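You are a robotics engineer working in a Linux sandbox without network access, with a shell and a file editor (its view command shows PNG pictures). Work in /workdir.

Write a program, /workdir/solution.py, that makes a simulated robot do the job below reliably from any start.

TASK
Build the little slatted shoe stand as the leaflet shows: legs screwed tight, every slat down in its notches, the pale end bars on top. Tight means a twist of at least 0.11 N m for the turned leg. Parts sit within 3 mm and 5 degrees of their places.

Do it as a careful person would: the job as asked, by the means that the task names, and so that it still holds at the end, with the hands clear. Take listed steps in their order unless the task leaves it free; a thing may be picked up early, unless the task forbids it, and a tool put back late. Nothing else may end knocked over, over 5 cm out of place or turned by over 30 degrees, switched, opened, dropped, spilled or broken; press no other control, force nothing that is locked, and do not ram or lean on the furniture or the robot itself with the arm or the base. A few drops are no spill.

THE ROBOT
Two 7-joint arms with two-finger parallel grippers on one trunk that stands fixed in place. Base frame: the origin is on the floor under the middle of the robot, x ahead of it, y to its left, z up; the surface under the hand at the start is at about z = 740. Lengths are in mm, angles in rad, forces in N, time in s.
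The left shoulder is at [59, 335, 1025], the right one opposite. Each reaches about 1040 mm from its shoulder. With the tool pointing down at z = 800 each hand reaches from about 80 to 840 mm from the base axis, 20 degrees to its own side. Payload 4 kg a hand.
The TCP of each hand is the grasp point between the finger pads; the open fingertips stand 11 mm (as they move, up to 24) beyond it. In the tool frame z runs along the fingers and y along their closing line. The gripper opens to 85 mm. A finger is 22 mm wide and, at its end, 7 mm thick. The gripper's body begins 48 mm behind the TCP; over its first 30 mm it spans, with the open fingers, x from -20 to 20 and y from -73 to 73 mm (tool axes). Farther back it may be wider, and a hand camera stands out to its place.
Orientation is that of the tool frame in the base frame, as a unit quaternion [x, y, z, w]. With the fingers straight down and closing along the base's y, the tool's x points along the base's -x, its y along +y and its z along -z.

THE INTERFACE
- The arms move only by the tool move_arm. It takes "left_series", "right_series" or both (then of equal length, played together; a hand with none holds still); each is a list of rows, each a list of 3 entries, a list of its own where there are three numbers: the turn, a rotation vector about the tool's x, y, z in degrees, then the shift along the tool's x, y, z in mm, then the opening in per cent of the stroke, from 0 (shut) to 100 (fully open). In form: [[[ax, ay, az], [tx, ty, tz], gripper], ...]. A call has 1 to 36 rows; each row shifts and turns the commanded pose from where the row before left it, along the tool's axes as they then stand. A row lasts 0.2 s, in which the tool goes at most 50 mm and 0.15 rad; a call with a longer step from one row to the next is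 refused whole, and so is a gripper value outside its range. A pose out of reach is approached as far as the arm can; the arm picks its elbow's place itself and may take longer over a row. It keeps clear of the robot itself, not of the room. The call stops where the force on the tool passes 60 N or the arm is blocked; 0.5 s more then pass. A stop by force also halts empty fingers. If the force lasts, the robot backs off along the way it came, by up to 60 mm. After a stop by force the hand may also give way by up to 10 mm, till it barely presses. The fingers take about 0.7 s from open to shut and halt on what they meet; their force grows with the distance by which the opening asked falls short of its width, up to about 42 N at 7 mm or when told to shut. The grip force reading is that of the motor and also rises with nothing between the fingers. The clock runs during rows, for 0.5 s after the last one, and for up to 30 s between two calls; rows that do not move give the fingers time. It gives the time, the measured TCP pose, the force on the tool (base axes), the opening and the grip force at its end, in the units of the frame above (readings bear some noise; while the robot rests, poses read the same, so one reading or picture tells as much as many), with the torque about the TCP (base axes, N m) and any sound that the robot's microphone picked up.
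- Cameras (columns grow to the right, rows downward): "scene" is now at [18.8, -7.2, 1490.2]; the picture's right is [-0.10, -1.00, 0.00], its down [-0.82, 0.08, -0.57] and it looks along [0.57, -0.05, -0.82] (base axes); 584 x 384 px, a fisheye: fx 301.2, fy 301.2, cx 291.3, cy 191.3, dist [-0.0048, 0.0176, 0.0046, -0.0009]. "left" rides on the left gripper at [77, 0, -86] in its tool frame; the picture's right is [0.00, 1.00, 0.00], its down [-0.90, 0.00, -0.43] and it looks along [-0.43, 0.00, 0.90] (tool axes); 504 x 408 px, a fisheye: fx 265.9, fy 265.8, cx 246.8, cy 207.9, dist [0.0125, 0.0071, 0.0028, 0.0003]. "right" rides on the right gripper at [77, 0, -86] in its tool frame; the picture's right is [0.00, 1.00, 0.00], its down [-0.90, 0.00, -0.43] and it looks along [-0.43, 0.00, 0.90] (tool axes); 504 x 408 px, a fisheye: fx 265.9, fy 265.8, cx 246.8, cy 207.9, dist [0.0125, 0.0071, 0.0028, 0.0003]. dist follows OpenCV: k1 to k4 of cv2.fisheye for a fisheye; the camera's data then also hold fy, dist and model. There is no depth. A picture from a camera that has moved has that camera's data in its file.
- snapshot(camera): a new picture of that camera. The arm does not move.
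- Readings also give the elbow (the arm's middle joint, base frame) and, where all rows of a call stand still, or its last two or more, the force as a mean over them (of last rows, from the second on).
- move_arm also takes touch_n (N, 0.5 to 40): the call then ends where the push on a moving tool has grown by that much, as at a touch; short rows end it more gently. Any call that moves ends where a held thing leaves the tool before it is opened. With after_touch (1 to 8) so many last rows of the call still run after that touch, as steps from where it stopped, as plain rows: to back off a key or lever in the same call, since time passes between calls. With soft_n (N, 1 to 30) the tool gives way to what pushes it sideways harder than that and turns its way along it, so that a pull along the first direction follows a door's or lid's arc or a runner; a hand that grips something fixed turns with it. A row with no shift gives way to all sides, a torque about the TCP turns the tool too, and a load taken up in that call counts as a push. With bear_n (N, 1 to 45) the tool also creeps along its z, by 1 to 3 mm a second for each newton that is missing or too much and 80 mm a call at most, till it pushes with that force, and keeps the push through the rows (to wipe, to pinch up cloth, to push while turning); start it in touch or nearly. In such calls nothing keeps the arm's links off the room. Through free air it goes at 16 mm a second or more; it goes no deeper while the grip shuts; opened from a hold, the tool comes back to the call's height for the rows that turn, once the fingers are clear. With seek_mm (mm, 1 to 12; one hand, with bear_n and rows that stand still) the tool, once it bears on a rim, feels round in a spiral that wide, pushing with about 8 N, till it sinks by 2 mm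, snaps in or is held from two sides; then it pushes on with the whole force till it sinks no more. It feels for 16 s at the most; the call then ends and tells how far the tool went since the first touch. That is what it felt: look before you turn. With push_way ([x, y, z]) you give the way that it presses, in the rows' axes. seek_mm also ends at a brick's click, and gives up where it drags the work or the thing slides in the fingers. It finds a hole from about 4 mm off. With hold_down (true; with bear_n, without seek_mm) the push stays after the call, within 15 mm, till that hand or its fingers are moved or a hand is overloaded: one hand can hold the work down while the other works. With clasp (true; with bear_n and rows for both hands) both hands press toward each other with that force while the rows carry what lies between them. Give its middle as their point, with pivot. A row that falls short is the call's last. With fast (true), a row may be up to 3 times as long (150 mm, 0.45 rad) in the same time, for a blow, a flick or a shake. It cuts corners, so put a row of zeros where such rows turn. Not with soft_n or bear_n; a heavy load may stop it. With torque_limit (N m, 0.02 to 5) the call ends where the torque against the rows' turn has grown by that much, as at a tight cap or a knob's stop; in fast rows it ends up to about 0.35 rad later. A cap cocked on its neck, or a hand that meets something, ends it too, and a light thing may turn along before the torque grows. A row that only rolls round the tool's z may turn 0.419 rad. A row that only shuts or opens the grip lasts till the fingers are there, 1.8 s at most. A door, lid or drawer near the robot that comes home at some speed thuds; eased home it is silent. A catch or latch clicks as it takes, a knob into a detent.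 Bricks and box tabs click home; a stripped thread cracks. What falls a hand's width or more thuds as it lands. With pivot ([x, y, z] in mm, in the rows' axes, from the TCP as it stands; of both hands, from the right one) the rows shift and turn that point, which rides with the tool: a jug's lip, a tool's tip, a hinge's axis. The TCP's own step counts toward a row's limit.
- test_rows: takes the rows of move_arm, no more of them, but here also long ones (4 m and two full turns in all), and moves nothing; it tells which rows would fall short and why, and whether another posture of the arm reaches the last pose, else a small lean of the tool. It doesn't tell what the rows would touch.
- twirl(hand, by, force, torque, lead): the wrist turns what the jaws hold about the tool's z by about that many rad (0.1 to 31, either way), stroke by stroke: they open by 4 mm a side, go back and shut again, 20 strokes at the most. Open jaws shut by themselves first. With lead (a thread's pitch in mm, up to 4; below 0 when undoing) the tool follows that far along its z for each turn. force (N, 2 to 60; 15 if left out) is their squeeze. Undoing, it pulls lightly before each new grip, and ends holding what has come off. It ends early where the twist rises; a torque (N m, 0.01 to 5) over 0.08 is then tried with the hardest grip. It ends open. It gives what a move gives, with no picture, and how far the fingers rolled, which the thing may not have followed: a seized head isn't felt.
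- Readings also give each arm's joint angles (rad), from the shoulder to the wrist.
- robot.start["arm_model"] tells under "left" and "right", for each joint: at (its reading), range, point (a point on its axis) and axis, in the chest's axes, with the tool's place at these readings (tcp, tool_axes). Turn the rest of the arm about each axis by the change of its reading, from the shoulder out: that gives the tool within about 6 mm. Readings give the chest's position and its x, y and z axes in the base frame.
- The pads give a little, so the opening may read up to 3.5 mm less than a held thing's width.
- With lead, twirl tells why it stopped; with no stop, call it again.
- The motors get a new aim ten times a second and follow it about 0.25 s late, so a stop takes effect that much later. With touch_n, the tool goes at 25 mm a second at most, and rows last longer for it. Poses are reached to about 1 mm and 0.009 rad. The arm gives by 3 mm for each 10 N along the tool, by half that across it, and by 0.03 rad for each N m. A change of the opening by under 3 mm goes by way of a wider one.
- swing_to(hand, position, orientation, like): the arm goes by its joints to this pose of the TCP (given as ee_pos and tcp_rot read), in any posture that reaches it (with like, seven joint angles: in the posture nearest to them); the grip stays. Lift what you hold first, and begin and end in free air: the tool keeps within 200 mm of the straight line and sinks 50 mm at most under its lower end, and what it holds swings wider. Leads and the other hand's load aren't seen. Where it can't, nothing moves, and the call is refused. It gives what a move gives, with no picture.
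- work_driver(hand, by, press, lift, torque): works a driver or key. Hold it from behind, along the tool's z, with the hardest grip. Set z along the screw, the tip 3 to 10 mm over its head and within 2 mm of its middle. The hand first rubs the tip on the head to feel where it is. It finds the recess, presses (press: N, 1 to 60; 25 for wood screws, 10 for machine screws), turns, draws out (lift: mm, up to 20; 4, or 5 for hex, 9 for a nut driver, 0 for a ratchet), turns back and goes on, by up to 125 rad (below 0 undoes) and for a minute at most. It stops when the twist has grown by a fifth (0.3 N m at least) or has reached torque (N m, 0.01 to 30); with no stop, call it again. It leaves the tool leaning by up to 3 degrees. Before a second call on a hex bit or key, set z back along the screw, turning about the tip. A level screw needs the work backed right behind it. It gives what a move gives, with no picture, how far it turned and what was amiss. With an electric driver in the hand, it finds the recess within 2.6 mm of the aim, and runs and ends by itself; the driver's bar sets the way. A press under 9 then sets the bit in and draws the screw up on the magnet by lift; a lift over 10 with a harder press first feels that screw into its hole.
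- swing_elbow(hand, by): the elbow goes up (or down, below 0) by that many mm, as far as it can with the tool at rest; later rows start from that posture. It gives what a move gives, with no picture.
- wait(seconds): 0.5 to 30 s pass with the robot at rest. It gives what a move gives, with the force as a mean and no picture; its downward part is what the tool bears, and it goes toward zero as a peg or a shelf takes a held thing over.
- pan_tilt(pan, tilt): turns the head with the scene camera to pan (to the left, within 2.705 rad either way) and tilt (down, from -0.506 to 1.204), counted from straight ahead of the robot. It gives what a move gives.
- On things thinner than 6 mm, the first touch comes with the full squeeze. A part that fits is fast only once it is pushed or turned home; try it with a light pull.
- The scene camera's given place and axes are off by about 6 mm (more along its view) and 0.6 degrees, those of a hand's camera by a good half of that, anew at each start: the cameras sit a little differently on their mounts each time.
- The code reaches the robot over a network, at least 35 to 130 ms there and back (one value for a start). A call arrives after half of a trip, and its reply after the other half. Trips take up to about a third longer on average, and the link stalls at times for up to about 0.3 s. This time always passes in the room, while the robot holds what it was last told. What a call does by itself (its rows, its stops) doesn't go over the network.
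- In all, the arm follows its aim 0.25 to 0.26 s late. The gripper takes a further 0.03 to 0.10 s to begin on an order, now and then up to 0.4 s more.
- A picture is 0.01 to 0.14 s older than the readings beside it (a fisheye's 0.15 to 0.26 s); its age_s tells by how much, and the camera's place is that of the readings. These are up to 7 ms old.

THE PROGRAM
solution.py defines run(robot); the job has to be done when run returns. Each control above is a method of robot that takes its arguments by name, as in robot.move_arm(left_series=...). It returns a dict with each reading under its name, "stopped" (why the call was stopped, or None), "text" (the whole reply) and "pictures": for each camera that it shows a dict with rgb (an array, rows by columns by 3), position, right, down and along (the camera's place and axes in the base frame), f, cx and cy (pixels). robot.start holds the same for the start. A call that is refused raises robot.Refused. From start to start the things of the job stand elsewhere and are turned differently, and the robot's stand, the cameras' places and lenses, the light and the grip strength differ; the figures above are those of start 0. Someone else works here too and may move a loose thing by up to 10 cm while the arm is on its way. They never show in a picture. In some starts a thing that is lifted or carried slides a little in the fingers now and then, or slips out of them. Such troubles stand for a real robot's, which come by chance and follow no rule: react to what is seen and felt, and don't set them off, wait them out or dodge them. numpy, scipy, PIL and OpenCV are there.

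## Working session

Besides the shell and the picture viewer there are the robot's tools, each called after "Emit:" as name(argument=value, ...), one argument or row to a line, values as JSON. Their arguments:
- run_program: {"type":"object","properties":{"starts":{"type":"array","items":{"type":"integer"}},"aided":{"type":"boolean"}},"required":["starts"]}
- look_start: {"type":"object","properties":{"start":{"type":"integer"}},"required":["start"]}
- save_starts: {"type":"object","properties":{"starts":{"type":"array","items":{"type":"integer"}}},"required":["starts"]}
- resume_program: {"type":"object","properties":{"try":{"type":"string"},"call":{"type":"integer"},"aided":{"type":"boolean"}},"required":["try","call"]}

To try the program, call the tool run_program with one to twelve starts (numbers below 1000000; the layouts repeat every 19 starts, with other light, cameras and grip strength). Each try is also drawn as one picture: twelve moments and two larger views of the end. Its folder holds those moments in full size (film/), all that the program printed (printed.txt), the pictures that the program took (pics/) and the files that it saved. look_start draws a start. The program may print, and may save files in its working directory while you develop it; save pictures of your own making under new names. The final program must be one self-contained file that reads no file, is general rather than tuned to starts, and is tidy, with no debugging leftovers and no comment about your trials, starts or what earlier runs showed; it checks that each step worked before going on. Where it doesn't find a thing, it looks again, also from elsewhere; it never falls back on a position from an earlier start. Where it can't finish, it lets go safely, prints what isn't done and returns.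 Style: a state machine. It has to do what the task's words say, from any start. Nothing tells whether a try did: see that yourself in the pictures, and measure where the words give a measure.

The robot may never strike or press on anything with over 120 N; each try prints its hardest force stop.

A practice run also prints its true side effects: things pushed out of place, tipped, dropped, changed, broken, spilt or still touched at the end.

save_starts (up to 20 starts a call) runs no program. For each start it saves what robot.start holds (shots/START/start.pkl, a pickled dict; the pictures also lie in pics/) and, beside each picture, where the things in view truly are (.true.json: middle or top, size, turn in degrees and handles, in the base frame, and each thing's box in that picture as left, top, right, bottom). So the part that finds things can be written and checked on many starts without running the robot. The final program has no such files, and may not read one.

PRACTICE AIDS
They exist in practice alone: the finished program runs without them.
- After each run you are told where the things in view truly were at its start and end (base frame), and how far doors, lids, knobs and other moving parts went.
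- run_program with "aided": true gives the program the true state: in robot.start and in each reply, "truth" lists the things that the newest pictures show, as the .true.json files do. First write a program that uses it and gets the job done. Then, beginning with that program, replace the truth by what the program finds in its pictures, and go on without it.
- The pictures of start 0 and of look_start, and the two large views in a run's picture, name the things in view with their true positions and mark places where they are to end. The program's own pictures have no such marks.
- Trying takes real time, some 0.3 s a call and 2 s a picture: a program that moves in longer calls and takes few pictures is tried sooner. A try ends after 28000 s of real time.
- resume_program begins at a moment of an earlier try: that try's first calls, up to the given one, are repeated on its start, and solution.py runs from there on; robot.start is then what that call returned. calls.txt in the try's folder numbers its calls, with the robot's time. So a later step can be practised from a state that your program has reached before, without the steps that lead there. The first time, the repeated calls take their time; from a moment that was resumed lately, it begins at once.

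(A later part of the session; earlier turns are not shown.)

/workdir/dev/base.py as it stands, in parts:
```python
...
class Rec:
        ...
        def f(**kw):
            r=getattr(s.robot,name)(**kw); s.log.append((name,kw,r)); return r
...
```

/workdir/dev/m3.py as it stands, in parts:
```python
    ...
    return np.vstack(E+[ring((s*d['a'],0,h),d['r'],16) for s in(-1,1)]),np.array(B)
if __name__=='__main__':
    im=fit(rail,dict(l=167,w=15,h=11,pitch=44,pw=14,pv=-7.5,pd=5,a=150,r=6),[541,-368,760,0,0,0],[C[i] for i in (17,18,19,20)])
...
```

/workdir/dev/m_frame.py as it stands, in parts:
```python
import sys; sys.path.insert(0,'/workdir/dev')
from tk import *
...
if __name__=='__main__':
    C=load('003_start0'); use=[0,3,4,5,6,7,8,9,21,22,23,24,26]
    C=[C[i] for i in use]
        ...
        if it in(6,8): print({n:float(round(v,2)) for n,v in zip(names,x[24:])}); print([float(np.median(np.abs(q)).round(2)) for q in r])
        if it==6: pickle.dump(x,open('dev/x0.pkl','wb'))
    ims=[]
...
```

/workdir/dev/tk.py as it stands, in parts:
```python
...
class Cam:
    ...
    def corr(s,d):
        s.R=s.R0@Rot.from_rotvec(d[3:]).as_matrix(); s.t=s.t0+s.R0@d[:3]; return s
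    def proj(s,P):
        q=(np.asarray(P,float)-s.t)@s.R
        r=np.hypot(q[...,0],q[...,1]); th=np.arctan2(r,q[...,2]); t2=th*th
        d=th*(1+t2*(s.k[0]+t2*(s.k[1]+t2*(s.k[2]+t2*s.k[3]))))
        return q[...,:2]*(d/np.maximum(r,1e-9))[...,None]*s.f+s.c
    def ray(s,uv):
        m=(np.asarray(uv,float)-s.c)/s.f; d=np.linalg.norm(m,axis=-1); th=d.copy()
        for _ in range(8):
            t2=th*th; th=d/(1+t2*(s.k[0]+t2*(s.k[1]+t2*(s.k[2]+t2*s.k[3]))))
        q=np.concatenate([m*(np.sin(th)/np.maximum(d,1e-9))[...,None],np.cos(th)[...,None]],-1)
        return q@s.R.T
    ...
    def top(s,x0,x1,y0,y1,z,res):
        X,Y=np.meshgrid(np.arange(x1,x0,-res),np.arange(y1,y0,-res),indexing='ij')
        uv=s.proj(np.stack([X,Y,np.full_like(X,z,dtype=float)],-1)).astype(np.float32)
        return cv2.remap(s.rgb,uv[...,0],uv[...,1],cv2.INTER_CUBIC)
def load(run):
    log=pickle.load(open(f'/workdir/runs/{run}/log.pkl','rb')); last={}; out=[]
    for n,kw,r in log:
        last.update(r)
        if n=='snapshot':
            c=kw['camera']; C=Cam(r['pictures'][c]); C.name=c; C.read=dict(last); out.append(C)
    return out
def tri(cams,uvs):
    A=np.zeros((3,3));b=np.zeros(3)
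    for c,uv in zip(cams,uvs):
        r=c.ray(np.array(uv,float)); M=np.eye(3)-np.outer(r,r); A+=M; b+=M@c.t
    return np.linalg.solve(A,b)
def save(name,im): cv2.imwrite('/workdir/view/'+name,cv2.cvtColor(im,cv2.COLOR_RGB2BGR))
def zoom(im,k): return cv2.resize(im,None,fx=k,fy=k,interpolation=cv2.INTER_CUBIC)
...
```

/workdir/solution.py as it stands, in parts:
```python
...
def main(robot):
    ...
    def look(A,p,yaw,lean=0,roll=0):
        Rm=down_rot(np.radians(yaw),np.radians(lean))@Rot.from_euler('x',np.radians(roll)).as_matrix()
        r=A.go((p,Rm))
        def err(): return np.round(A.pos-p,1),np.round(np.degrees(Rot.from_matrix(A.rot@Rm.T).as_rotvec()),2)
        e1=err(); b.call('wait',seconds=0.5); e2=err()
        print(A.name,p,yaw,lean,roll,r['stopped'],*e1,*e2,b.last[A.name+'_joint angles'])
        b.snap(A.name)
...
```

```bash
cd /workdir; cat > dev/m5.py <<'EOF'
from m_frame import *
x=pickle.load(open('dev/x0.pkl','rb'))
C=load('003_start0')
for c in C[:-1]:
    k=0 if c.name=='right' else 1; c.corr(x[6+6*k:12+6*k])
def ld(f):
    j=json.load(open(f+'.json')); j['rgb']=cv2.cvtColor(cv2.imread(f+'.png'),cv2.COLOR_BGR2RGB); return Cam(j).corr(x[6:12])
A=[ld('runs/002_start0/pics/%03d_right'%i) for i in (3,5,8)]
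sift=cv2.SIFT_create()
k=[sift.detectAndCompute(cv2.cvtColor(zoom(a.rgb,2),cv2.COLOR_RGB2GRAY),None) for a in A]
P=[]
for i,j in((0,1),(0,2),(1,2)):
    for m,n in cv2.BFMatcher().knnMatch(k[i][1],k[j][1],k=2):
        if m.distance<.7*n.distance:
            u,v=(np.array(k[i][0][m.queryIdx].pt)-.5)/2,(np.array(k[j][0][m.trainIdx].pt)-.5)/2
            p=tri([A[i],A[j]],[u,v])
            if np.linalg.norm(A[i].proj(p)-u)<1 and p[0]>700 and p[2]>770 and p[0]<900 and abs(p[1])<200: P.append(p)
P=np.array(P); print(len(P)); f=least_squares(lambda c:c[0]+c[1]*(P[:,2]-749)+c[2]*P[:,1]-P[:,0],[720,.3,0],loss='cauchy').x; print(f,P[:,2].max())
def onleaf(c,uv):
    r=c.ray(np.array(uv,float)); n=np.array([-1,f[2],f[1]]); s=-(f[0]-f[1]*749+n@c.t)/(n@r); return c.t+s*r
print(onleaf(A[1],(503-235/1.6,407-95/1.6)),onleaf(A[1],(503-215/1.6,407-522/1.6)),onleaf(A[2],(503-(1390-806)/1.6,407-80/1.6)),onleaf(A[2],(503-(1420-806)/1.6,407-512/1.6)))
s=C[-1]
im=s.top(150,1050,-750,750,749,1.0); 
for X in range(200,1050,100): cv2.putText(im,str(X),(0,1050-X),0,.4,(255,255,0)); im[1050-X,::8]=255
for Y in range(-700,750,100): cv2.putText(im,str(Y),(750-Y,12),0,.4,(255,255,0)); im[::8,750-Y]=255
save('m.png',im)
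EOF
python3 dev/m5.py
```

```text
547
[704.04   0.57   0.  ] 1011.8047949712421
[ 854.2   192.9  1008.87] [704.75 193.01 748.85] [ 855.71 -228.95 1014.49] [ 704.56 -230.01  751.53]
```

View /workdir/view/m.png

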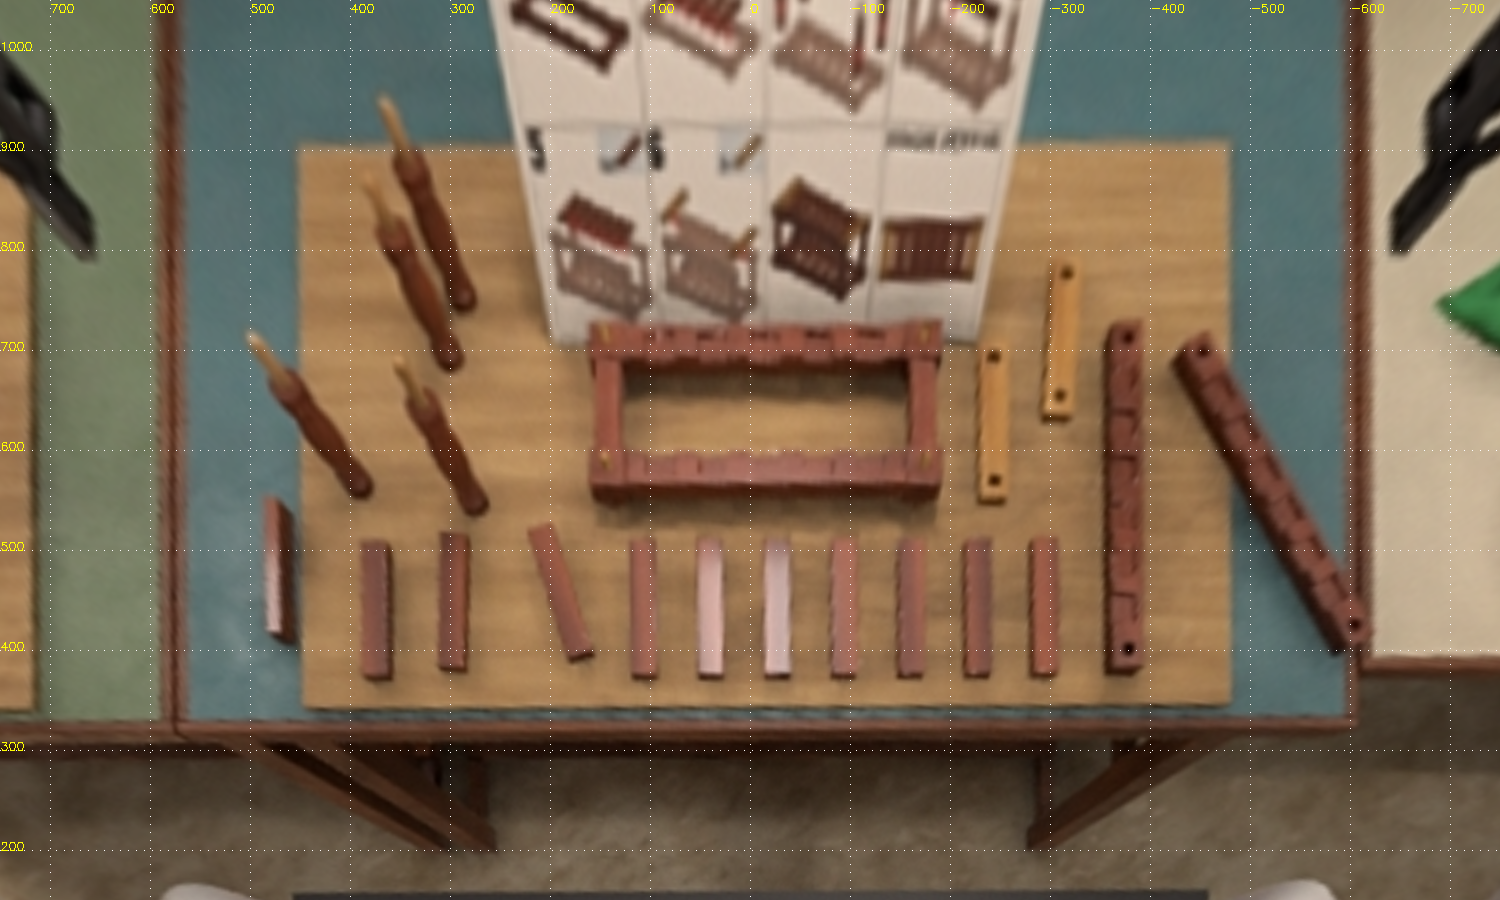

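```bash
cd /workdir; cat > dev/base2.py <<'EOF'
import numpy as np, cv2, pickle, time
from scipy.spatial.transform import Rotation as Rot
np.set_printoptions(precision=2,suppress=True,linewidth=200)
DOWN=np.diag([-1.,1,-1])
def rz(a): return Rot.from_euler('z',a).as_matrix()
def att(yaw,lean=0.,roll=0.): return rz(np.radians(yaw))@DOWN@Rot.from_euler('YX',np.radians([lean,roll])).as_matrix()
class Arm:
    def __init__(s,bot,name):
        s.bot=bot; s.name=name; s.grip=100; s.sign=1 if name=='left' else -1; s.sync()
    def sync(s): s.p,s.R=s.pos,s.rot
    def rd(s,k): return s.bot.last[s.name+'_'+k]
    pos=property(lambda s:np.array(s.rd('ee_pos'),float))
    rot=property(lambda s:Rot.from_quat(s.rd('tcp_rot')).as_matrix())
    force=property(lambda s:np.array(s.rd('ft_force'),float))
    width=property(lambda s:s.rd('width'))
    def split(s,R):
        q=Rot.from_matrix(R@DOWN).as_quat(); yaw=2*np.arctan2(q[2],q[3]); lo=np.radians(-60 if s.sign>0 else -300)
        yaw=(yaw-lo)%(2*np.pi)+lo
        return yaw,Rot.from_matrix(rz(-yaw)@R@DOWN).as_rotvec()
    def rows(s,way,step,turn):
        rows=[]
        for w in way:
            p1=np.array(w[0],float); R1=w[1] if len(w)>1 and w[1] is not None else s.R
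            if len(w)>2 and w[2] is not None: s.grip=w[2]
            (y0,t0),(y1,t1)=s.split(s.R),s.split(R1); p0=s.p
            n=max(1,int(np.ceil(np.linalg.norm(p1-p0)/step)),int(np.ceil((abs(y1-y0)+np.linalg.norm(t1-t0))/turn)))
            for f in np.arange(1,n+1)/n:
                p=p0+f*(p1-p0); R=rz(y0+f*(y1-y0))@Rot.from_rotvec(t0+f*(t1-t0)).as_matrix()@DOWN
                rows.append([np.degrees(Rot.from_matrix(s.R.T@R).as_rotvec()).tolist(),(s.R.T@(p-s.p)).tolist(),s.grip]); s.p,s.R=p,R
        return rows
    def go(s,*way,step=45,turn=0.14,**kw):
        rows=s.rows(way,step,turn)
        for i in range(0,len(rows),36):
            r=s.bot.call('move_arm',**{s.name+'_series':rows[i:i+36]},**kw)
            if r['stopped'] or 'out of reach' in r['text']: s.sync(); break
        if kw: s.sync()
        return r
    def fine(s,p,R,tol=0.35,n=3):
        s.go((p,R))
        for _ in range(n):
            e=np.array(p)-s.pos
            if np.linalg.norm(e[:2])<tol: break
            s.go((s.p+e,s.R))
    def jaws(s,mm): return s.go((s.p,s.R,mm/0.85))
    def show(s,tag,r=None):
        r=r or s.bot.reply
        print(tag,'t',s.bot.last['time'],s.pos,'F',s.force,'T',s.rd('torque'),'w',s.width,s.rd('gripper_force'),'|',r['stopped'],'|',' / '.join(l for l in r['text'].split('\n') if not l.startswith(('left_','right_','chest','head','time')) and 'joints allow' not in l))
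class Bot:
    def __init__(s,robot):
        s.robot=robot; s.last=dict(robot.start); s.L=Arm(s,'left'); s.R=Arm(s,'right')
    def call(s,name,**kw):
        r=getattr(s.robot,name)(**kw); s.last.update(r); s.reply=r; return r
    def snap(s,cam): return s.call('snapshot',camera=cam)['pictures'][cam]
class Rec:
    def __init__(s,robot):
        s.robot=robot; s.start=robot.start; s.Refused=robot.Refused; s.log=[('start',{},robot.start)]
    def __getattr__(s,name):
        def f(**kw):
            r=getattr(s.robot,name)(**kw); s.log.append((name,kw,r)); return r
        return f
    def save(s): pickle.dump(s.log,open('log.pkl','wb'))
def run(robot):
    rec=Rec(robot)
    try: main(rec)
    finally: rec.save()
EOF
cat > dev/e3.py <<'EOF'
def main(robot):
    b=Bot(robot); L,R=b.L,b.R; A=att(0)
    L.go(([450,400,1100],A))
    R.go(([617,-17,900],A))
    # fingertip reach inside the frame
    for w in (85,60,45,36,26,14,0):
        R.go(([617,-17,785],A,w/.85)); R.go(([617,-17,750],A),touch_n=3,step=2); R.show('tip %d'%w); b.snap('right'); R.go(([617,-17,785],A))
    R.go(([617,-17,880],A,60),([438.5,-28,880],A))
    R.fine([438.5,-28,800],A); R.show('over'); b.snap('right')
    R.fine([438.5,-28,776],A); R.jaws(0); R.show('shut'); b.snap('right')
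    R.go(([438.5,-28,830],A)); b.call('wait',seconds=1); R.show('lift'); b.snap('right')
    R.fine([616.9,-16.8,820],A); R.show('over pocket'); b.snap('right')
    R.go(([R.p[0],R.p[1],800],A),touch_n=4,step=2); R.show('touch'); b.snap('right')
    R.jaws(36); R.show('open'); R.go(([617,-17,860],A)); b.snap('right')
    R.go(([450,-400,1000],A))
    # leg
    L.go(([567.5,388,1000],A)); L.fine([567.5,388,940],A); b.snap('left')
    L.go(([567.5,388,900],A,60)); L.fine([567.5,388,870],A); L.jaws(0); L.show('leg shut'); b.snap('left')
    L.go(([567.5,388,960],A)); b.call('wait',seconds=1); L.show('lift'); b.snap('left')
    L.go(([470,388,960],A),([470,133,960],A)); L.fine([556.9,133.2,930],A); L.show('over'); b.snap('left'); b.snap('scene')
    L.go(([L.p[0],L.p[1],905],A),touch_n=4,step=2); L.show('touch'); b.snap('left')
    for i in range(3):
        b.call('twirl',hand='left',by=6.28,force=20,torque=0.2,lead=1.25); L.sync(); L.show('twirl'); b.snap('left')
    L.go((L.p+[0,0,100],None,100)); b.snap('left'); b.snap('scene')
EOF
cat dev/base2.py dev/e3.py > solution.py
```

```text
(no output)
```

Emit:
run_program(
  starts=[0],
  aided=true,
)

```text
start 0: the program ran to its end; ended at 184 s after 90 calls; force stops 0; side effects: none; picture: runs/004_start0/film.png
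truly, at the start (base frame, mm): notched rail middle [541.0, -368.0, 760.0], turned 0.0 degrees; pale end bar middle [621.0, -242.0, 755.0], turned 0.0 degrees; notched rail middle [546.0, -516.0, 758.0], turned 31.0 degrees; pale end bar middle [703.0, -310.0, 755.0], turned -4.0 degrees; slat middle [438.0, 368.0, 756.0], turned -90.0 degrees; slat middle [446.0, 292.0, 756.0], turned 88.0 degrees; slat middle [478.0, 466.0, 753.0], turned -89.0 degrees; slat middle [455.0, 186.0, 756.0], turned -73.0 degrees; slat middle [438.0, 104.0, 756.0], turned -90.0 degrees; slat middle [438.0, 38.0, 756.0], turned -90.0 degrees; slat middle [438.0, -28.0, 756.0], turned -90.0 degrees; slat middle [438.0, -94.0, 756.0], turned -90.0 degrees; slat middle [438.0, -160.0, 756.0], turned -90.0 degrees; slat middle [438.0, -226.0, 756.0], turned -90.0 degrees; slat middle [438.0, -292.0, 756.0], turned -90.0 degrees; turned leg middle [567.0, 388.0, 828.0], turned -150.0 degrees
truly, at the end (base frame, mm): notched rail middle [541.0, -368.0, 760.0], turned 0.0 degrees; pale end bar middle [621.0, -242.0, 755.0], turned 0.0 degrees; notched rail middle [546.0, -517.0, 758.0], turned 31.0 degrees; pale end bar middle [703.0, -310.0, 755.0], turned -4.0 degrees; slat middle [438.0, 368.0, 756.0], turned -90.0 degrees; slat middle [446.0, 292.0, 756.0], turned 88.0 degrees; slat middle [478.0, 466.0, 753.0], turned -89.0 degrees; slat middle [455.0, 186.0, 756.0], turned -73.0 degrees; slat middle [438.0, 104.0, 756.0], turned -90.0 degrees; slat middle [438.0, 38.0, 756.0], turned -90.0 degrees; slat middle [615.0, -17.0, 789.0], turned -91.0 degrees; slat middle [438.0, -94.0, 756.0], turned -90.0 degrees; slat middle [438.0, -160.0, 756.0], turned -90.0 degrees; slat middle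 [438.0, -226.0, 756.0], turned -90.0 degrees; slat middle [438.0, -292.0, 756.0], turned -90.0 degrees; turned leg middle [559.0, 135.0, 869.0], turned -147.0 degrees
e tool changed by as much as was asked; the commanded pose now lies on the row's line, as far along as the tool got
tip 0 t 36.6 [617.3 -17.1 772.9] F [-0.5 -0.8 -0.4] T [-0.04, 0.01, -0.02] w 0.0 31.5 | stopped in row 9 (right hand): the force on the tool changed by as much as was asked; the commanded pose now lies on the row's line, as far along as the tool got | stopped in row 9 (right hand): the force on the tool changed by as much as was asked; the commanded pose now lies on the row's line, as far along as the tool got
over t 43.3 [438.1 -27.3 800.2] F [-0.4  0.5  0.1] T [0.0, 0.02, -0.01] w 51.0 0.1 | None | 
shut t 48.0 [439.  -27.3 775.9] F [0.4 0.3 0.1] T [-0.05, 0.0, 0.03] w 26.2 41.7 | None | 
lift t 50.8 [438.2 -28.6 829.3] F [-0.3  1.5  0.2] T [-0.03, -0.03, -0.01] w 26.2 41.8 | None | 
over pocket t 54.9 [616.2 -15.7 819.1] F [ 0.2  0.5 -0.3] T [-0.03, 0.03, -0.01] w 26.2 41.9 | None | 
touch t 56.9 [617.3 -16.1 812.8] F [-1.4 -2.3  1.3] T [0.02, 0.02, 0.03] w 26.2 42.0 | stopped in row 6 (right hand): the force on the tool changed by as much as was asked; the commanded pose now lies on the row's line, as far along as the tool got | stopped in row 6 (right hand): the force on the tool changed by as much as was asked; the commanded pose now lies on the row's line, as far along as the tool got
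open t 58.0 [616.4 -14.4 812.7] F [-0.1 -0.5 -0.1] T [0.0, 0.02, 0.0] w 35.6 0.1 | None | 
leg shut t 73.5 [567.6 387.7 871.1] F [ 0.5  0.2 -0.7] T [-0.01, -0.01, 0.0] w 28.6 41.9 | None | 
lift t 76.2 [567.3 387.  960.2] F [ 0.3  0.1 -0.2] T [-0.02, 0.0, 0.0] w 28.6 41.7 | None | 
over t 84.0 [556.2 132.7 929.6] F [ 0.7 -0.2 -1.1] T [-0.01, 0.0, -0.01] w 28.6 42.4 | None | 
touch t 86.9 [556.5 132.7 915. ] F [0.  0.1 0. ] T [-0.03, 0.01, 0.01] w 28.6 41.7 | stopped in row 10 (left hand): the force on the tool changed by as much as was asked; the commanded pose now lies on the row's line, as far along as the tool got | stopped in row 10 (left hand): the force on the tool changed by as much as was asked; the commanded pose now lies on the row's line, as far along as the tool got
twirl t 118.4 [557.2 133.9 913.6] F [0.1 0.1 0. ] T [-0.01, 0.01, 0.0] w 42.0 0.0 | None | fingers rolled: 6.283 / strokes: 3
twirl t 150.0 [559.  134.3 912.8] F [ 0.3  0.5 -0.5] T [0.01, -0.04, 0.01] w 42.0 0.0 | None | fingers rolled: 6.283 / strokes: 3
twirl t 181.9 [559.9 135.1 911.5] F [-0.5 -0.2 -0.7] T [0.0, -0.02, 0.0] w 42.0 0.0 | None | fingers rolled: 6.283 / strokes: 3
```

```bash
cd /workdir; grep tip runs/004_start0/printed.txt | cut -c1-110; ls runs/004_start0/pics | grep png | tr '\n' ' '; python3 - <<'EOF'
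import sys; sys.path.insert(0,'dev')
from tk import *
C=load('004_start0'); print(len(C))
ims=[C[i].rgb for i in (7,9,10,11,12,13,14,16,18)]
save('m.png',zoom(np.vstack([np.hstack(ims[i:i+3]) for i in (0,3,6)]),1.1))
EOF
```

```text
tip 85 t 9.1 [617.3 -17.5 759.8] F [ 0.3 -0.6  0.5] T [-0.04, -0.01, 0.01] w 85.0 0.4 | stopped in row 15 (rig
tip 60 t 14.3 [616.6 -17.4 767.9] F [-0.4 -0.9  0.3] T [-0.01, 0.0, -0.04] w 60.3 0.4 | stopped in row 12 (rig
tip 45 t 19.3 [617.4 -16.6 770.8] F [-0.5 -1.   0. ] T [0.01, 0.01, 0.03] w 45.4 0.1 | stopped in row 10 (righ
tip 36 t 23.9 [617.5 -17.3 771.9] F [-0.2 -0.9  1.5] T [-0.01, 0.02, -0.03] w 36.5 0.2 | stopped in row 10 (ri
tip 26 t 28.1 [616.  -16.5 772.9] F [0.1 0.3 1. ] T [-0.02, -0.03, 0.03] w 26.5 0.6 | stopped in row 8 (right 
tip 14 t 32.3 [617.5 -17.  773.2] F [ 0.5 -0.2  0.1] T [0.0, 0.0, 0.02] w 14.1 0.1 | stopped in row 8 (right h
tip 0 t 36.6 [617.3 -17.1 772.9] F [-0.5 -0.8 -0.4] T [-0.04, 0.01, -0.02] w 0.0 31.5 | stopped in row 9 (righ
000_left.png 000_right.png 000_scene.png 006_right.png 011_right.png 016_right.png 021_right.png 025_right.png 030_right.png 035_right.png 043_right.png 050_right.png 054_right.png 059_right.png 062_right.png 065_right.png 074_left.png 082_left.png 085_left.png 092_left.png 093_scene.png 095_left.png 098_left.png 101_left.png 104_left.png 106_left.png 107_scene.png 24
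```

View /workdir/view/m.png

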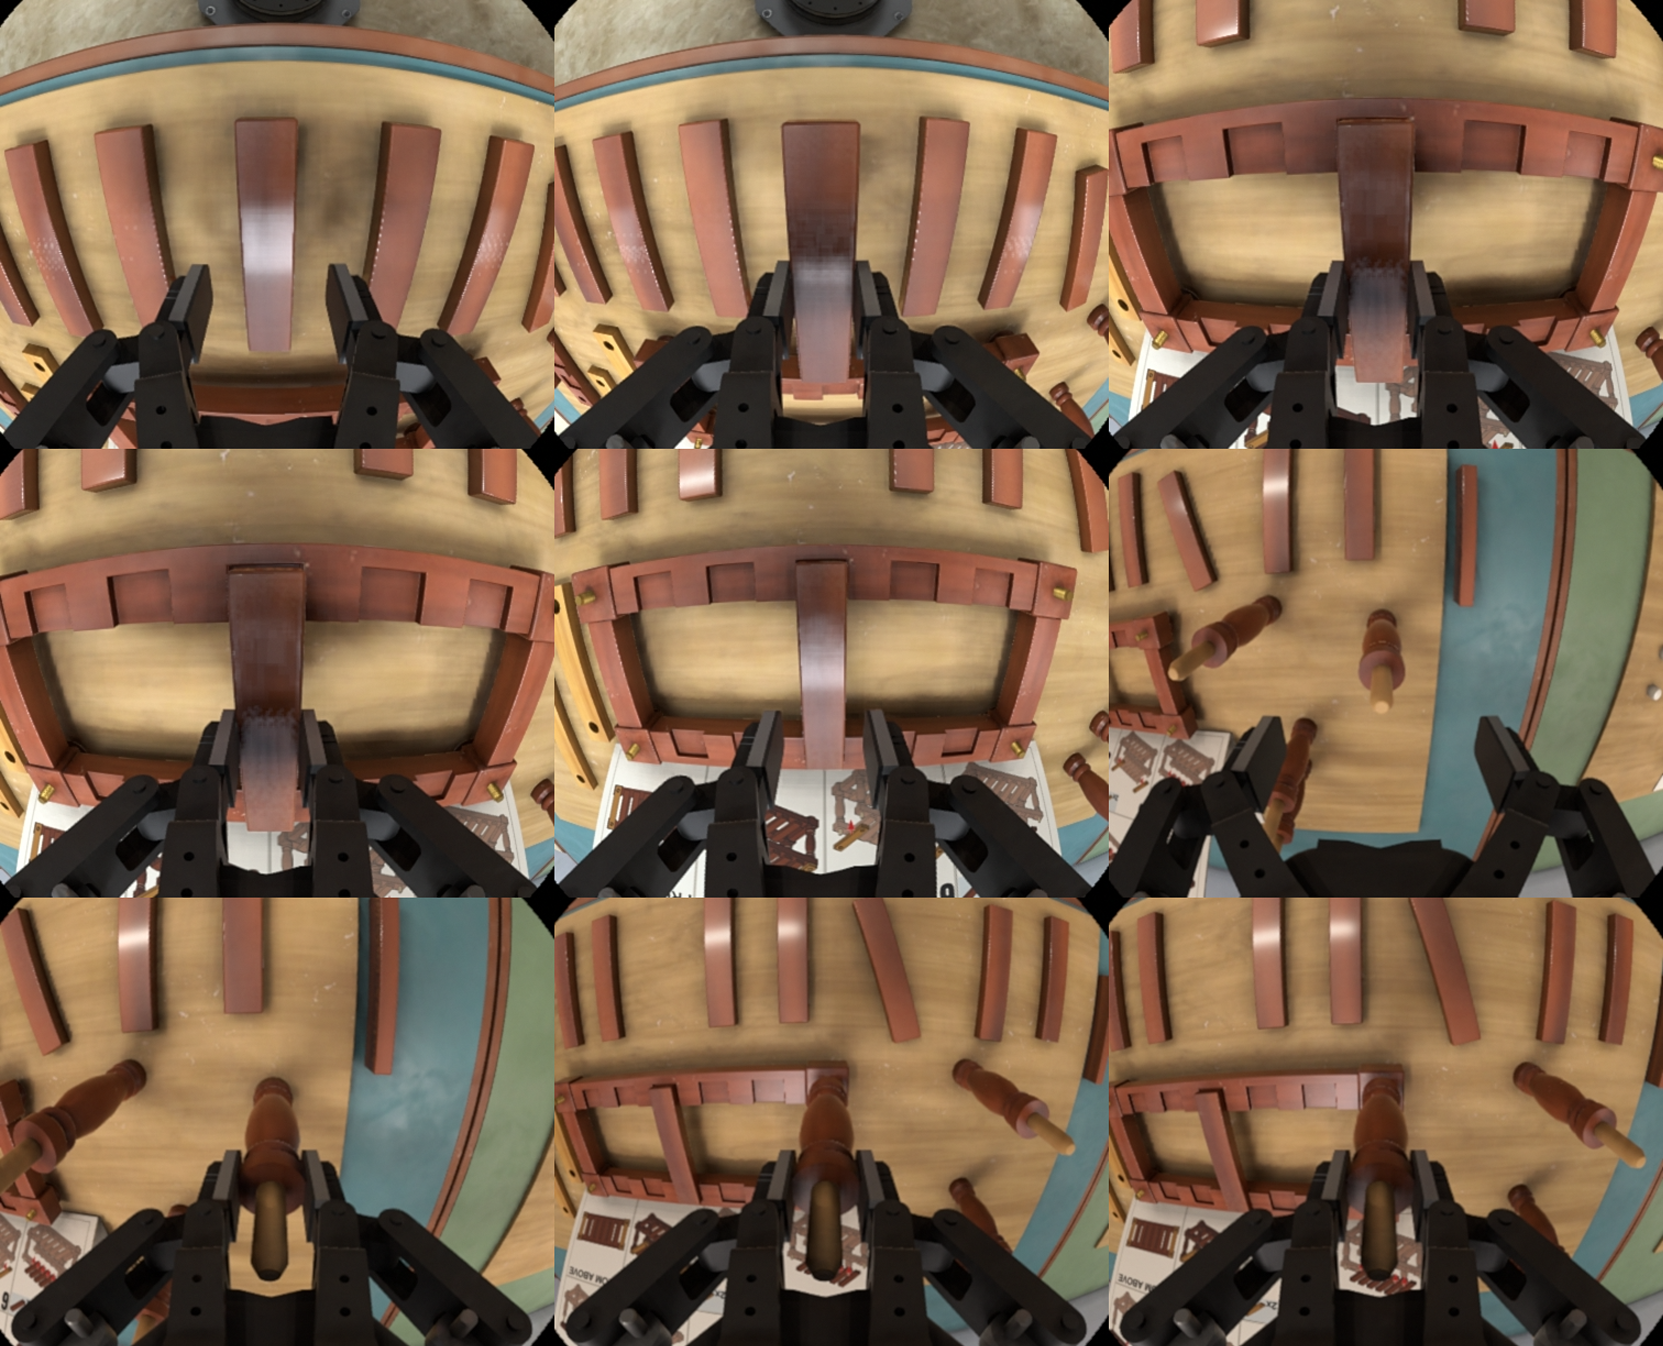

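```bash
cd /workdir; cat > dev/e4.py <<'EOF'
def main(robot):
    b=Bot(robot); L,R=b.L,b.R; A=att(0)
    L.go(([450,400,1100],A))
    R.go(([617,-17,900],A),([617,-17,830],A))
    def rep(tag):
        print(tag,'cmd',R.p,'err',R.pos-R.p,np.degrees(Rot.from_matrix(R.rot@R.R.T).as_rotvec()))
    rep('arr'); b.call('wait',seconds=0.5); rep('w'); b.call('wait',seconds=2); rep('w'); b.snap('right')
    R.go((R.p,)); rep('null'); R.go((R.p,)); rep('null')
    for ax in (0,1):
        for s in [.5]*5+[-.5]*5:
            R.go((R.p+s*np.eye(3)[ax],)); rep('step %d %.1f'%(ax,s))
            if ax==1: b.snap('right')
    for s in [-3]*3+[3]*3:
        R.go((R.p+[0,0,s],)); rep('z %.1f'%s)
    for i in range(3):
        R.go((R.p+[0,0,-12],),step=2,touch_n=4); print('touch',R.pos); R.go((R.p+[0,0,12],)); print('up',R.pos)
    R.go(([617,-17,900],A),([450,-400,1000],A))
    # leg
    L.go(([567.5,388,1000],A),([567.5,388,940],A,60)); L.fine([567.5,388,870],A); L.jaws(0); L.show('leg shut')
    L.go(([567.5,388,960],A),([470,388,960],A),([470,133,960],A)); L.fine([556.5,133.2,930],A); L.show('over')
    L.go(([L.p[0],L.p[1],905],A),touch_n=4,step=2); L.show('touch'); print(L.rd('joint angles'))
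    b.call('twirl',hand='left',by=31,force=20,torque=0.2,lead=1.25); L.sync(); L.show('twirl'); print(L.rd('joint angles')); print(b.reply.keys())
    b.call('twirl',hand='left',by=3,force=20,torque=0.2,lead=1.25); L.sync(); L.show('twirl')
    L.jaws(0)
    for i in range(6):
        b.call('move_arm',left_series=[[[0,0,1.],[0,0,0],0]]+[[[0,0,0],[0,0,0],0]]*3); L.show('twist')
    L.sync(); L.jaws(45)
    L.go((L.p+[0,0,100],None,100)); b.snap('left'); b.snap('scene')
EOF
cat dev/base2.py dev/e4.py > solution.py
```

```text
(no output)
```

Emit:
run_program(
  starts=[0],
  aided=true,
)

```text
start 0: the program ran to its end; ended at 176 s after 75 calls; force stops 0; side effects: none; picture: runs/005_start0/film.png
truly, at the start (base frame, mm): notched rail middle [541.0, -368.0, 760.0], turned 0.0 degrees; pale end bar middle [621.0, -242.0, 755.0], turned 0.0 degrees; notched rail middle [546.0, -516.0, 758.0], turned 31.0 degrees; pale end bar middle [703.0, -310.0, 755.0], turned -4.0 degrees; slat middle [438.0, 368.0, 756.0], turned -90.0 degrees; slat middle [446.0, 292.0, 756.0], turned 88.0 degrees; slat middle [478.0, 466.0, 753.0], turned -89.0 degrees; slat middle [455.0, 186.0, 756.0], turned -73.0 degrees; slat middle [438.0, 104.0, 756.0], turned -90.0 degrees; slat middle [438.0, 38.0, 756.0], turned -90.0 degrees; slat middle [438.0, -28.0, 756.0], turned -90.0 degrees; slat middle [438.0, -94.0, 756.0], turned -90.0 degrees; slat middle [438.0, -160.0, 756.0], turned -90.0 degrees; slat middle [438.0, -226.0, 756.0], turned -90.0 degrees; slat middle [438.0, -292.0, 756.0], turned -90.0 degrees; turned leg middle [567.0, 388.0, 828.0], turned -150.0 degrees
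truly, at the end (base frame, mm): notched rail middle [541.0, -369.0, 760.0], turned 0.0 degrees; pale end bar middle [621.0, -242.0, 755.0], turned 0.0 degrees; notched rail middle [546.0, -517.0, 758.0], turned 31.0 degrees; pale end bar middle [703.0, -310.0, 755.0], turned -4.0 degrees; slat middle [438.0, 368.0, 756.0], turned -90.0 degrees; slat middle [446.0, 292.0, 756.0], turned 88.0 degrees; slat middle [478.0, 466.0, 753.0], turned -89.0 degrees; slat middle [455.0, 186.0, 756.0], turned -73.0 degrees; slat middle [438.0, 104.0, 756.0], turned -90.0 degrees; slat middle [438.0, 38.0, 756.0], turned -90.0 degrees; slat middle [438.0, -28.0, 756.0], turned -90.0 degrees; slat middle [438.0, -94.0, 756.0], turned -90.0 degrees; slat middle [429.0, -158.0, 756.0], turned -90.0 degrees; slat middle [438.0, -226.0, 756.0], turned -90.0 degrees; slat middle [438.0, -292.0, 756.0], turned -90.0 degrees; turned leg middle [560.0, 133.0, 869.0], turned -159.0 degrees
.4] [0. 0. 0.]
z -3.0 cmd [617. -17. 821.] err [-0.1  0.  -0.2] [0. 0. 0.]
z 3.0 cmd [617. -17. 824.] err [-0.2  0.   0.4] [0. 0. 0.]
z 3.0 cmd [617. -17. 827.] err [-0.2 -0.1  0.7] [0. 0. 0.]
z 3.0 cmd [617. -17. 830.] err [ 0.  -0.2  0.9] [0. 0. 0.]
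touch [616.5 -18.  817.8]
up [616.7 -17.3 830.1]
touch [616.8 -17.3 817.7]
up [616.5 -17.6 830. ]
touch [616.9 -17.6 818.4]
up [616.6 -17.1 829.5]
leg shut t 51.8 [567.3 388.7 870.5] F [ 0.8 -0.8 -0.3] T [0.01, -0.02, 0.0] w 28.4 42.0 | None | 
over t 58.5 [557.4 133.6 929.4] F [ 0.3 -0.2 -1. ] T [0.03, 0.0, -0.03] w 28.4 41.8 | None | 
touch t 61.2 [557.2 133.8 914.7] F [-0.5 -0.3 -0.8] T [0.04, -0.01, -0.01] w 28.4 41.7 | stopped in row 10 (left hand): the force on the tool changed by as much as was asked; the commanded pose now lies on the row's line, as far along as the tool got | stopped in row 10 (left hand): the force on the tool changed by as much as was asked; the commanded pose now lies on the row's line, as far along as the tool got
[-0.024, 0.771, -0.761, 1.36, 0.539, 1.222, 2.363]
twirl t 133.1 [558.3 134.3 911.7] F [ 1.2 -0.1 -0.3] T [0.0, 0.03, 0.0] w 42.0 0.0 | None | fingers rolled: 16.406 / strokes: 6
[-0.094, 0.822, -0.911, 1.379, 0.663, 1.243, 2.976]
dict_keys(['stopped', 'text', 'time', 'left_ee_pos', 'left_tcp_rot', 'left_ft_force', 'left_mean force', 'left_torque', 'left_width', 'left_gripper_force', 'left_joint angles', 'left_elbow', 'right_ee_pos', 'right_tcp_rot', 'right_ft_force', 'right_mean force', 'right_torque', 'right_width', 'right_gripper_force', 'right_joint angles', 'right_elbow', 'chest position', 'chest axes', 'head pan, tilt', 'fingers rolled', 'strokes', 'truth', 'pictures'])
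twirl t 163.7 [558.4 134.1 911.6] F [ 0.6 -0.7 -0.5] T [0.03, 0.0, 0.01] w 42.0 0.0 | the twist at the wrist rose to the torque asked for | fingers rolled: 2.321 / strokes: 4 / stopped: the twist at the wrist rose to the torque asked for
twist t 166.3 [558.4 134.1 911.6] F [-0.7  0.1  1. ] T [-0.02, 0.0, 0.18] w 28.6 42.2 | None | 
twist t 167.7 [558.6 134.4 911.6] F [ 1.1  0.5 -0.2] T [0.04, 0.05, 0.32] w 28.6 41.8 | None | 
twist t 169.2 [558.8 134.3 911.6] F [ 1.1  0.3 -0.8] T [0.0, -0.01, 0.28] w 28.6 42.2 | None | 
twist t 170.6 [558.8 134.2 911.6] F [ 0.8 -0.2  0.3] T [0.0, -0.01, 0.3] w 28.6 41.5 | None | 
twist t 172.0 [557.9 133.8 911.6] F [1.1 0.4 0.1] T [0.05, -0.03, 0.35] w 28.6 41.9 | None | 
twist t 173.4 [558.  133.7 911.6] F [ 1.3  0.4 -0.7] T [0.0, 0.0, 0.33] w 28.6 42.1 | None |
```

```bash
cd /workdir; head -45 runs/005_start0/printed.txt | cut -c1-200
```

```text
arr cmd [617. -17. 830.] err [-3.   1.7 -1.6] [-0.11  0.    0.  ]
w cmd [617. -17. 830.] err [-3.1  1.4 -1.6] [0. 0. 0.]
w cmd [617. -17. 830.] err [-3.2  1.4 -1.7] [0. 0. 0.]
null cmd [617. -17. 830.] err [-3.2  1.4 -1.7] [0. 0. 0.]
null cmd [617. -17. 830.] err [-3.2  1.4 -1.7] [0. 0. 0.]
step 0 0.5 cmd [617.5 -17.  830. ] err [-1.9  1.2 -1.2] [0. 0. 0.]
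step 0 0.5 cmd [618. -17. 830.] err [-1.7  0.9 -1.3] [0. 0. 0.]
step 0 0.5 cmd [618.5 -17.  830. ] err [-1.2 -0.3 -0.2] [0. 0. 0.]
step 0 0.5 cmd [619. -17. 830.] err [-0.7  0.7 -0.7] [0.   0.   0.11]
step 0 0.5 cmd [619.5 -17.  830. ] err [ 0.   0.1 -0.5] [0. 0. 0.]
step 0 -0.5 cmd [619. -17. 830.] err [ 0.4  0.1 -0.5] [0. 0. 0.]
step 0 -0.5 cmd [618.5 -17.  830. ] err [ 1.   0.1 -0.4] [0. 0. 0.]
step 0 -0.5 cmd [618. -17. 830.] err [ 0.4  0.3 -0.2] [0. 0. 0.]
step 0 -0.5 cmd [617.5 -17.  830. ] err [ 1.   0.3 -0.2] [0. 0. 0.]
step 0 -0.5 cmd [617. -17. 830.] err [ 0.3 -0.6 -0.1] [0. 0. 0.]
step 1 0.5 cmd [617.  -16.5 830. ] err [ 0.5 -0.1 -0.2] [0. 0. 0.]
step 1 0.5 cmd [617. -16. 830.] err [-0.5  0.5 -0.5] [0. 0. 0.]
step 1 0.5 cmd [617.  -15.5 830. ] err [ 0.5 -0.1  0.1] [0.   0.   0.11]
step 1 0.5 cmd [617. -15. 830.] err [-0.4  0.5 -0.2] [0. 0. 0.]
step 1 0.5 cmd [617.  -14.5 830. ] err [ 0.8 -0.3 -0.3] [0. 0. 0.]
step 1 -0.5 cmd [617. -15. 830.] err [ 0.8  0.2 -0.3] [0. 0. 0.]
step 1 -0.5 cmd [617.  -15.5 830. ] err [ 0.7 -0.4 -1. ] [0. 0. 0.]
step 1 -0.5 cmd [617. -16. 830.] err [ 0.6  0.2 -1.3] [0. 0. 0.]
step 1 -0.5 cmd [617.  -16.5 830. ] err [-0.4 -0.1  0.4] [0. 0. 0.]
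step 1 -0.5 cmd [617. -17. 830.] err [ 0.3  0.3 -0.3] [0. 0. 0.]
z -3.0 cmd [617. -17. 827.] err [ 0.6 -0.7 -0.3] [0. 0. 0.]
z -3.0 cmd [617. -17. 824.] err [-0.4 -0.4  0.4] [0. 0. 0.]
z -3.0 cmd [617. -17. 821.] err [-0.1  0.  -0.2] [0. 0. 0.]
z 3.0 cmd [617. -17. 824.] err [-0.2  0.   0.4] [0. 0. 0.]
z 3.0 cmd [617. -17. 827.] err [-0.2 -0.1  0.7] [0. 0. 0.]
z 3.0 cmd [617. -17. 830.] err [ 0.  -0.2  0.9] [0. 0. 0.]
touch [616.5 -18.  817.8]
up [616.7 -17.3 830.1]
touch [616.8 -17.3 817.7]
up [616.5 -17.6 830. ]
touch [616.9 -17.6 818.4]
up [616.6 -17.1 829.5]
leg shut t 51.8 [567.3 388.7 870.5] F [ 0.8 -0.8 -0.3] T [0.01, -0.02, 0.0] w 28.4 42.0 | None | 
over t 58.5 [557.4 133.6 929.4] F [ 0.3 -0.2 -1. ] T [0.03, 0.0, -0.03] w 28.4 41.8 | None | 
touch t 61.2 [557.2 133.8 914.7] F [-0.5 -0.3 -0.8] T [0.04, -0.01, -0.01] w 28.4 41.7 | stopped in row 10 (left hand): the force on the tool changed by as much as was asked; the commanded pose now li
[-0.024, 0.771, -0.761, 1.36, 0.539, 1.222, 2.363]
twirl t 133.1 [558.3 134.3 911.7] F [ 1.2 -0.1 -0.3] T [0.0, 0.03, 0.0] w 42.0 0.0 | None | fingers rolled: 16.406 / strokes: 6
[-0.094, 0.822, -0.911, 1.379, 0.663, 1.243, 2.976]
dict_keys(['stopped', 'text', 'time', 'left_ee_pos', 'left_tcp_rot', 'left_ft_force', 'left_mean force', 'left_torque', 'left_width', 'left_gripper_force', 'left_joint angles', 'left_elbow', 'right_ee
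twirl t 163.7 [558.4 134.1 911.6] F [ 0.6 -0.7 -0.5] T [0.03, 0.0, 0.01] w 42.0 0.0 | the twist at the wrist rose to the torque asked for | fingers rolled: 2.321 / strokes: 4 / stopped: the twist at t
```

```bash
cd /workdir; cat > dev/col.py <<'EOF'
import sys; sys.path.insert(0,'/workdir/dev')
from tk import *
FR={}
for i in range(19):
    T=json.load(open(f'/workdir/shots/{i}/pics/000_scene.true.json'))['things']+json.load(open(f'/workdir/shots/{i}/pics/000_right.true.json'))['things']
    xs=[t['centre'][0] for t in T if t['name']=='slat' and t['yaw']==-90]; x=max(set(xs),key=xs.count)
    y=[t['centre'][1] for t in T if t['name']=='slat' and t['yaw']==-90 and t['centre'][0]==x][0]
    fy=[f for f in(-67,-17,33,83) if (y-f-55)%66==0][0]; FR[i]=(x+179,fy)
if __name__=='__main__':
    print(FR)
    img=np.full((800,1200,3),255,np.uint8); rng=np.random.default_rng(0)
    for i in range(19):
        d=pickle.load(open(f'/workdir/shots/{i}/start.pkl','rb')); fx,fy=FR[i]
        for cn in ('left','right'):
            c=Cam(d['pictures'][cn]); T=json.load(open(f'/workdir/shots/{i}/pics/000_{cn}.true.json'))['things']
            def samp(P):
                uv=c.proj(P); k=(uv[:,0]>20)&(uv[:,0]<484)&(uv[:,1]>10)&(uv[:,1]<235); uv=uv[k].round().astype(int); return c.rgb[uv[:,1],uv[:,0]].astype(float)+1
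            m=samp(np.c_[fx+rng.uniform(-260,80,1500),fy+rng.uniform(-440,440,1500),np.full(1500,749)]); mat=np.median(m,0)
            if i<8: print(i,cn,mat)
            def plot(s,col):
                l=np.log(s/mat)
                for a,b in zip(l[:,0]-l[:,1],l[:,1]-l[:,2]): cv2.circle(img,(int(600+a*600),int(400-b*500)),1,col,-1)
            plot(m[:150],(200,200,0))
            plot(samp(np.c_[fx+rng.uniform(-250,80,60),fy+rng.choice([-1,1],60)*rng.uniform(490,560,60),np.full(60,740)]),(0,160,160))
            for t in T:
                if t['name'] in('slat','pale end bar'):
                    a=np.radians(t['yaw']+(90 if t['name']=='slat' else 0)); n=12 if t['name']=='slat' else 50
                    plot(samp(np.array(t['centre'])+[0,0,7]+rng.uniform(-45,45,(n,1))*[np.cos(a),np.sin(a),0]),(200,0,0) if t['name']=='slat' else (0,0,255))
    for v in np.arange(-1,1,.2):
        img[::4,int(600+v*600)]=0; cv2.putText(img,'%.1f'%v,(int(600+v*600),790),0,.4,(0,0,0))
        if abs(v)<.79: img[int(400-v*500),::4]=0; cv2.putText(img,'%.1f'%v,(0,int(400-v*500)),0,.4,(0,0,0))
    save('m.png',img)
EOF
python3 dev/col.py
```

```text
{0: (617.0, -17), 1: (517.0, 83), 2: (617.0, -67), 3: (567.0, -17), 4: (517.0, -67), 5: (567.0, -17), 6: (567.0, 83), 7: (567.0, 83), 8: (667.0, -67), 9: (517.0, -17), 10: (667.0, -17), 11: (517.0, -67), 12: (567.0, 83), 13: (567.0, 83), 14: (567.0, -67), 15: (517.0, 33), 16: (667.0, -67), 17: (667.0, 33), 18: (617.0, -17)}
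0 left [155. 115.  80.]
0 right [177. 146. 107.]
1 left [161. 123.  77.]
1 right [175. 134.  83.]
2 left [98. 77. 55.]
2 right [171. 134.  99.]
3 left [177. 134.  96.]
3 right [194. 148. 107.]
4 left [171.  132.   91.5]
4 right [136. 105.  77.]
5 left [201. 158. 119.]
5 right [203. 155. 113.]
6 left [156. 113.  76.]
6 right [178. 130.  90.]
7 left [187. 143.  94.]
7 right [170. 132.  91.]
```

View /workdir/view/m.png

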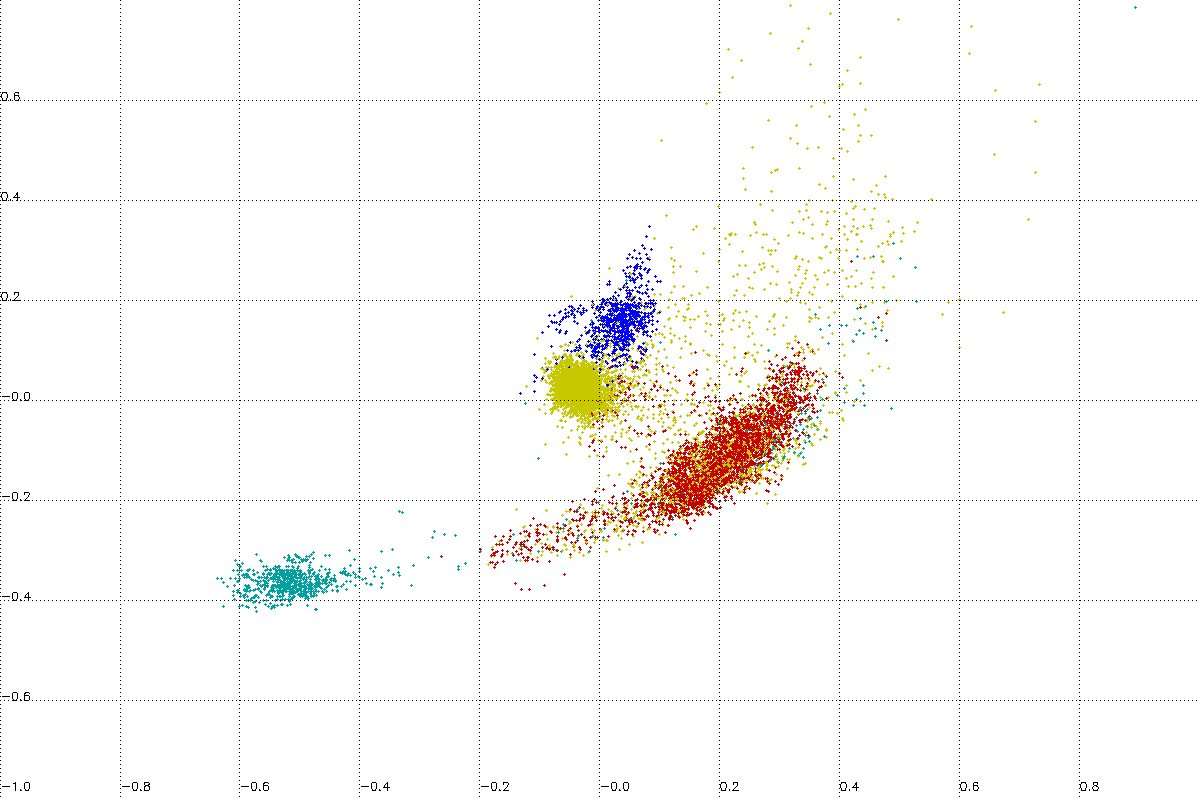

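```bash
cd /workdir; cat > dev/e5.py <<'EOF'
def main(robot):
    b=Bot(robot); L,R=b.L,b.R; A=att(0)
    T=robot.start['truth']; T=T['things'] if isinstance(T,dict) else T
    xs=[t['centre'][0] for t in T if t['name']=='slat' and t['yaw']==-90]; x=max(set(xs),key=xs.count)
    y=[t['centre'][1] for t in T if t['name']=='slat' and t['yaw']==-90 and t['centre'][0]==x][0]
    fy=[f for f in(-67,-17,33,83) if (y-f-55)%66==0][0]; fx=x+179
    def park(H): H.go(([300,H.sign*480,1100],A,100))
    park(L); park(R); b.call('pan_tilt',pan=0,tilt=0.95); b.snap('scene')
    def look(H,p,Rm):
        p=np.array(p,float); S=np.array([59,335*H.sign,1025])
        while np.linalg.norm(p-309.5*Rm[:,2]-S)>712:
            d=S-p; d[2]=0; p+=5*d/np.linalg.norm(d)
        d=p-H.p; 
        r=H.go((p-3*d/np.linalg.norm(d),Rm),(p-.5*d/np.linalg.norm(d),Rm),(p,Rm))
        if r['stopped'] or 'out of reach' in r['text']: H.show('!')
        b.snap(H.name)
    for H in (R,L):
        s=H.sign
        for dx,dy in((-155,430),(15,430),(15,170),(-155,170)): look(H,[fx+dx,fy+s*dy,1000],A)
        look(H,[fx-20,fy+s*110,940],att(0,0,-s*30)); look(H,[fx-70,fy+s*60,930],att(0,-30)); look(H,[fx,fy+s*40,940],A)
        look(H,[fx-20,fy+s*40,940],att(s*90)); look(H,[fx-40,fy+s*40,940],att(s*180))
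        H.go(([fx-150,fy+s*200,1050],A)); park(H)
EOF
cat dev/base2.py dev/e5.py > solution.py
```

```text
(no output)
```

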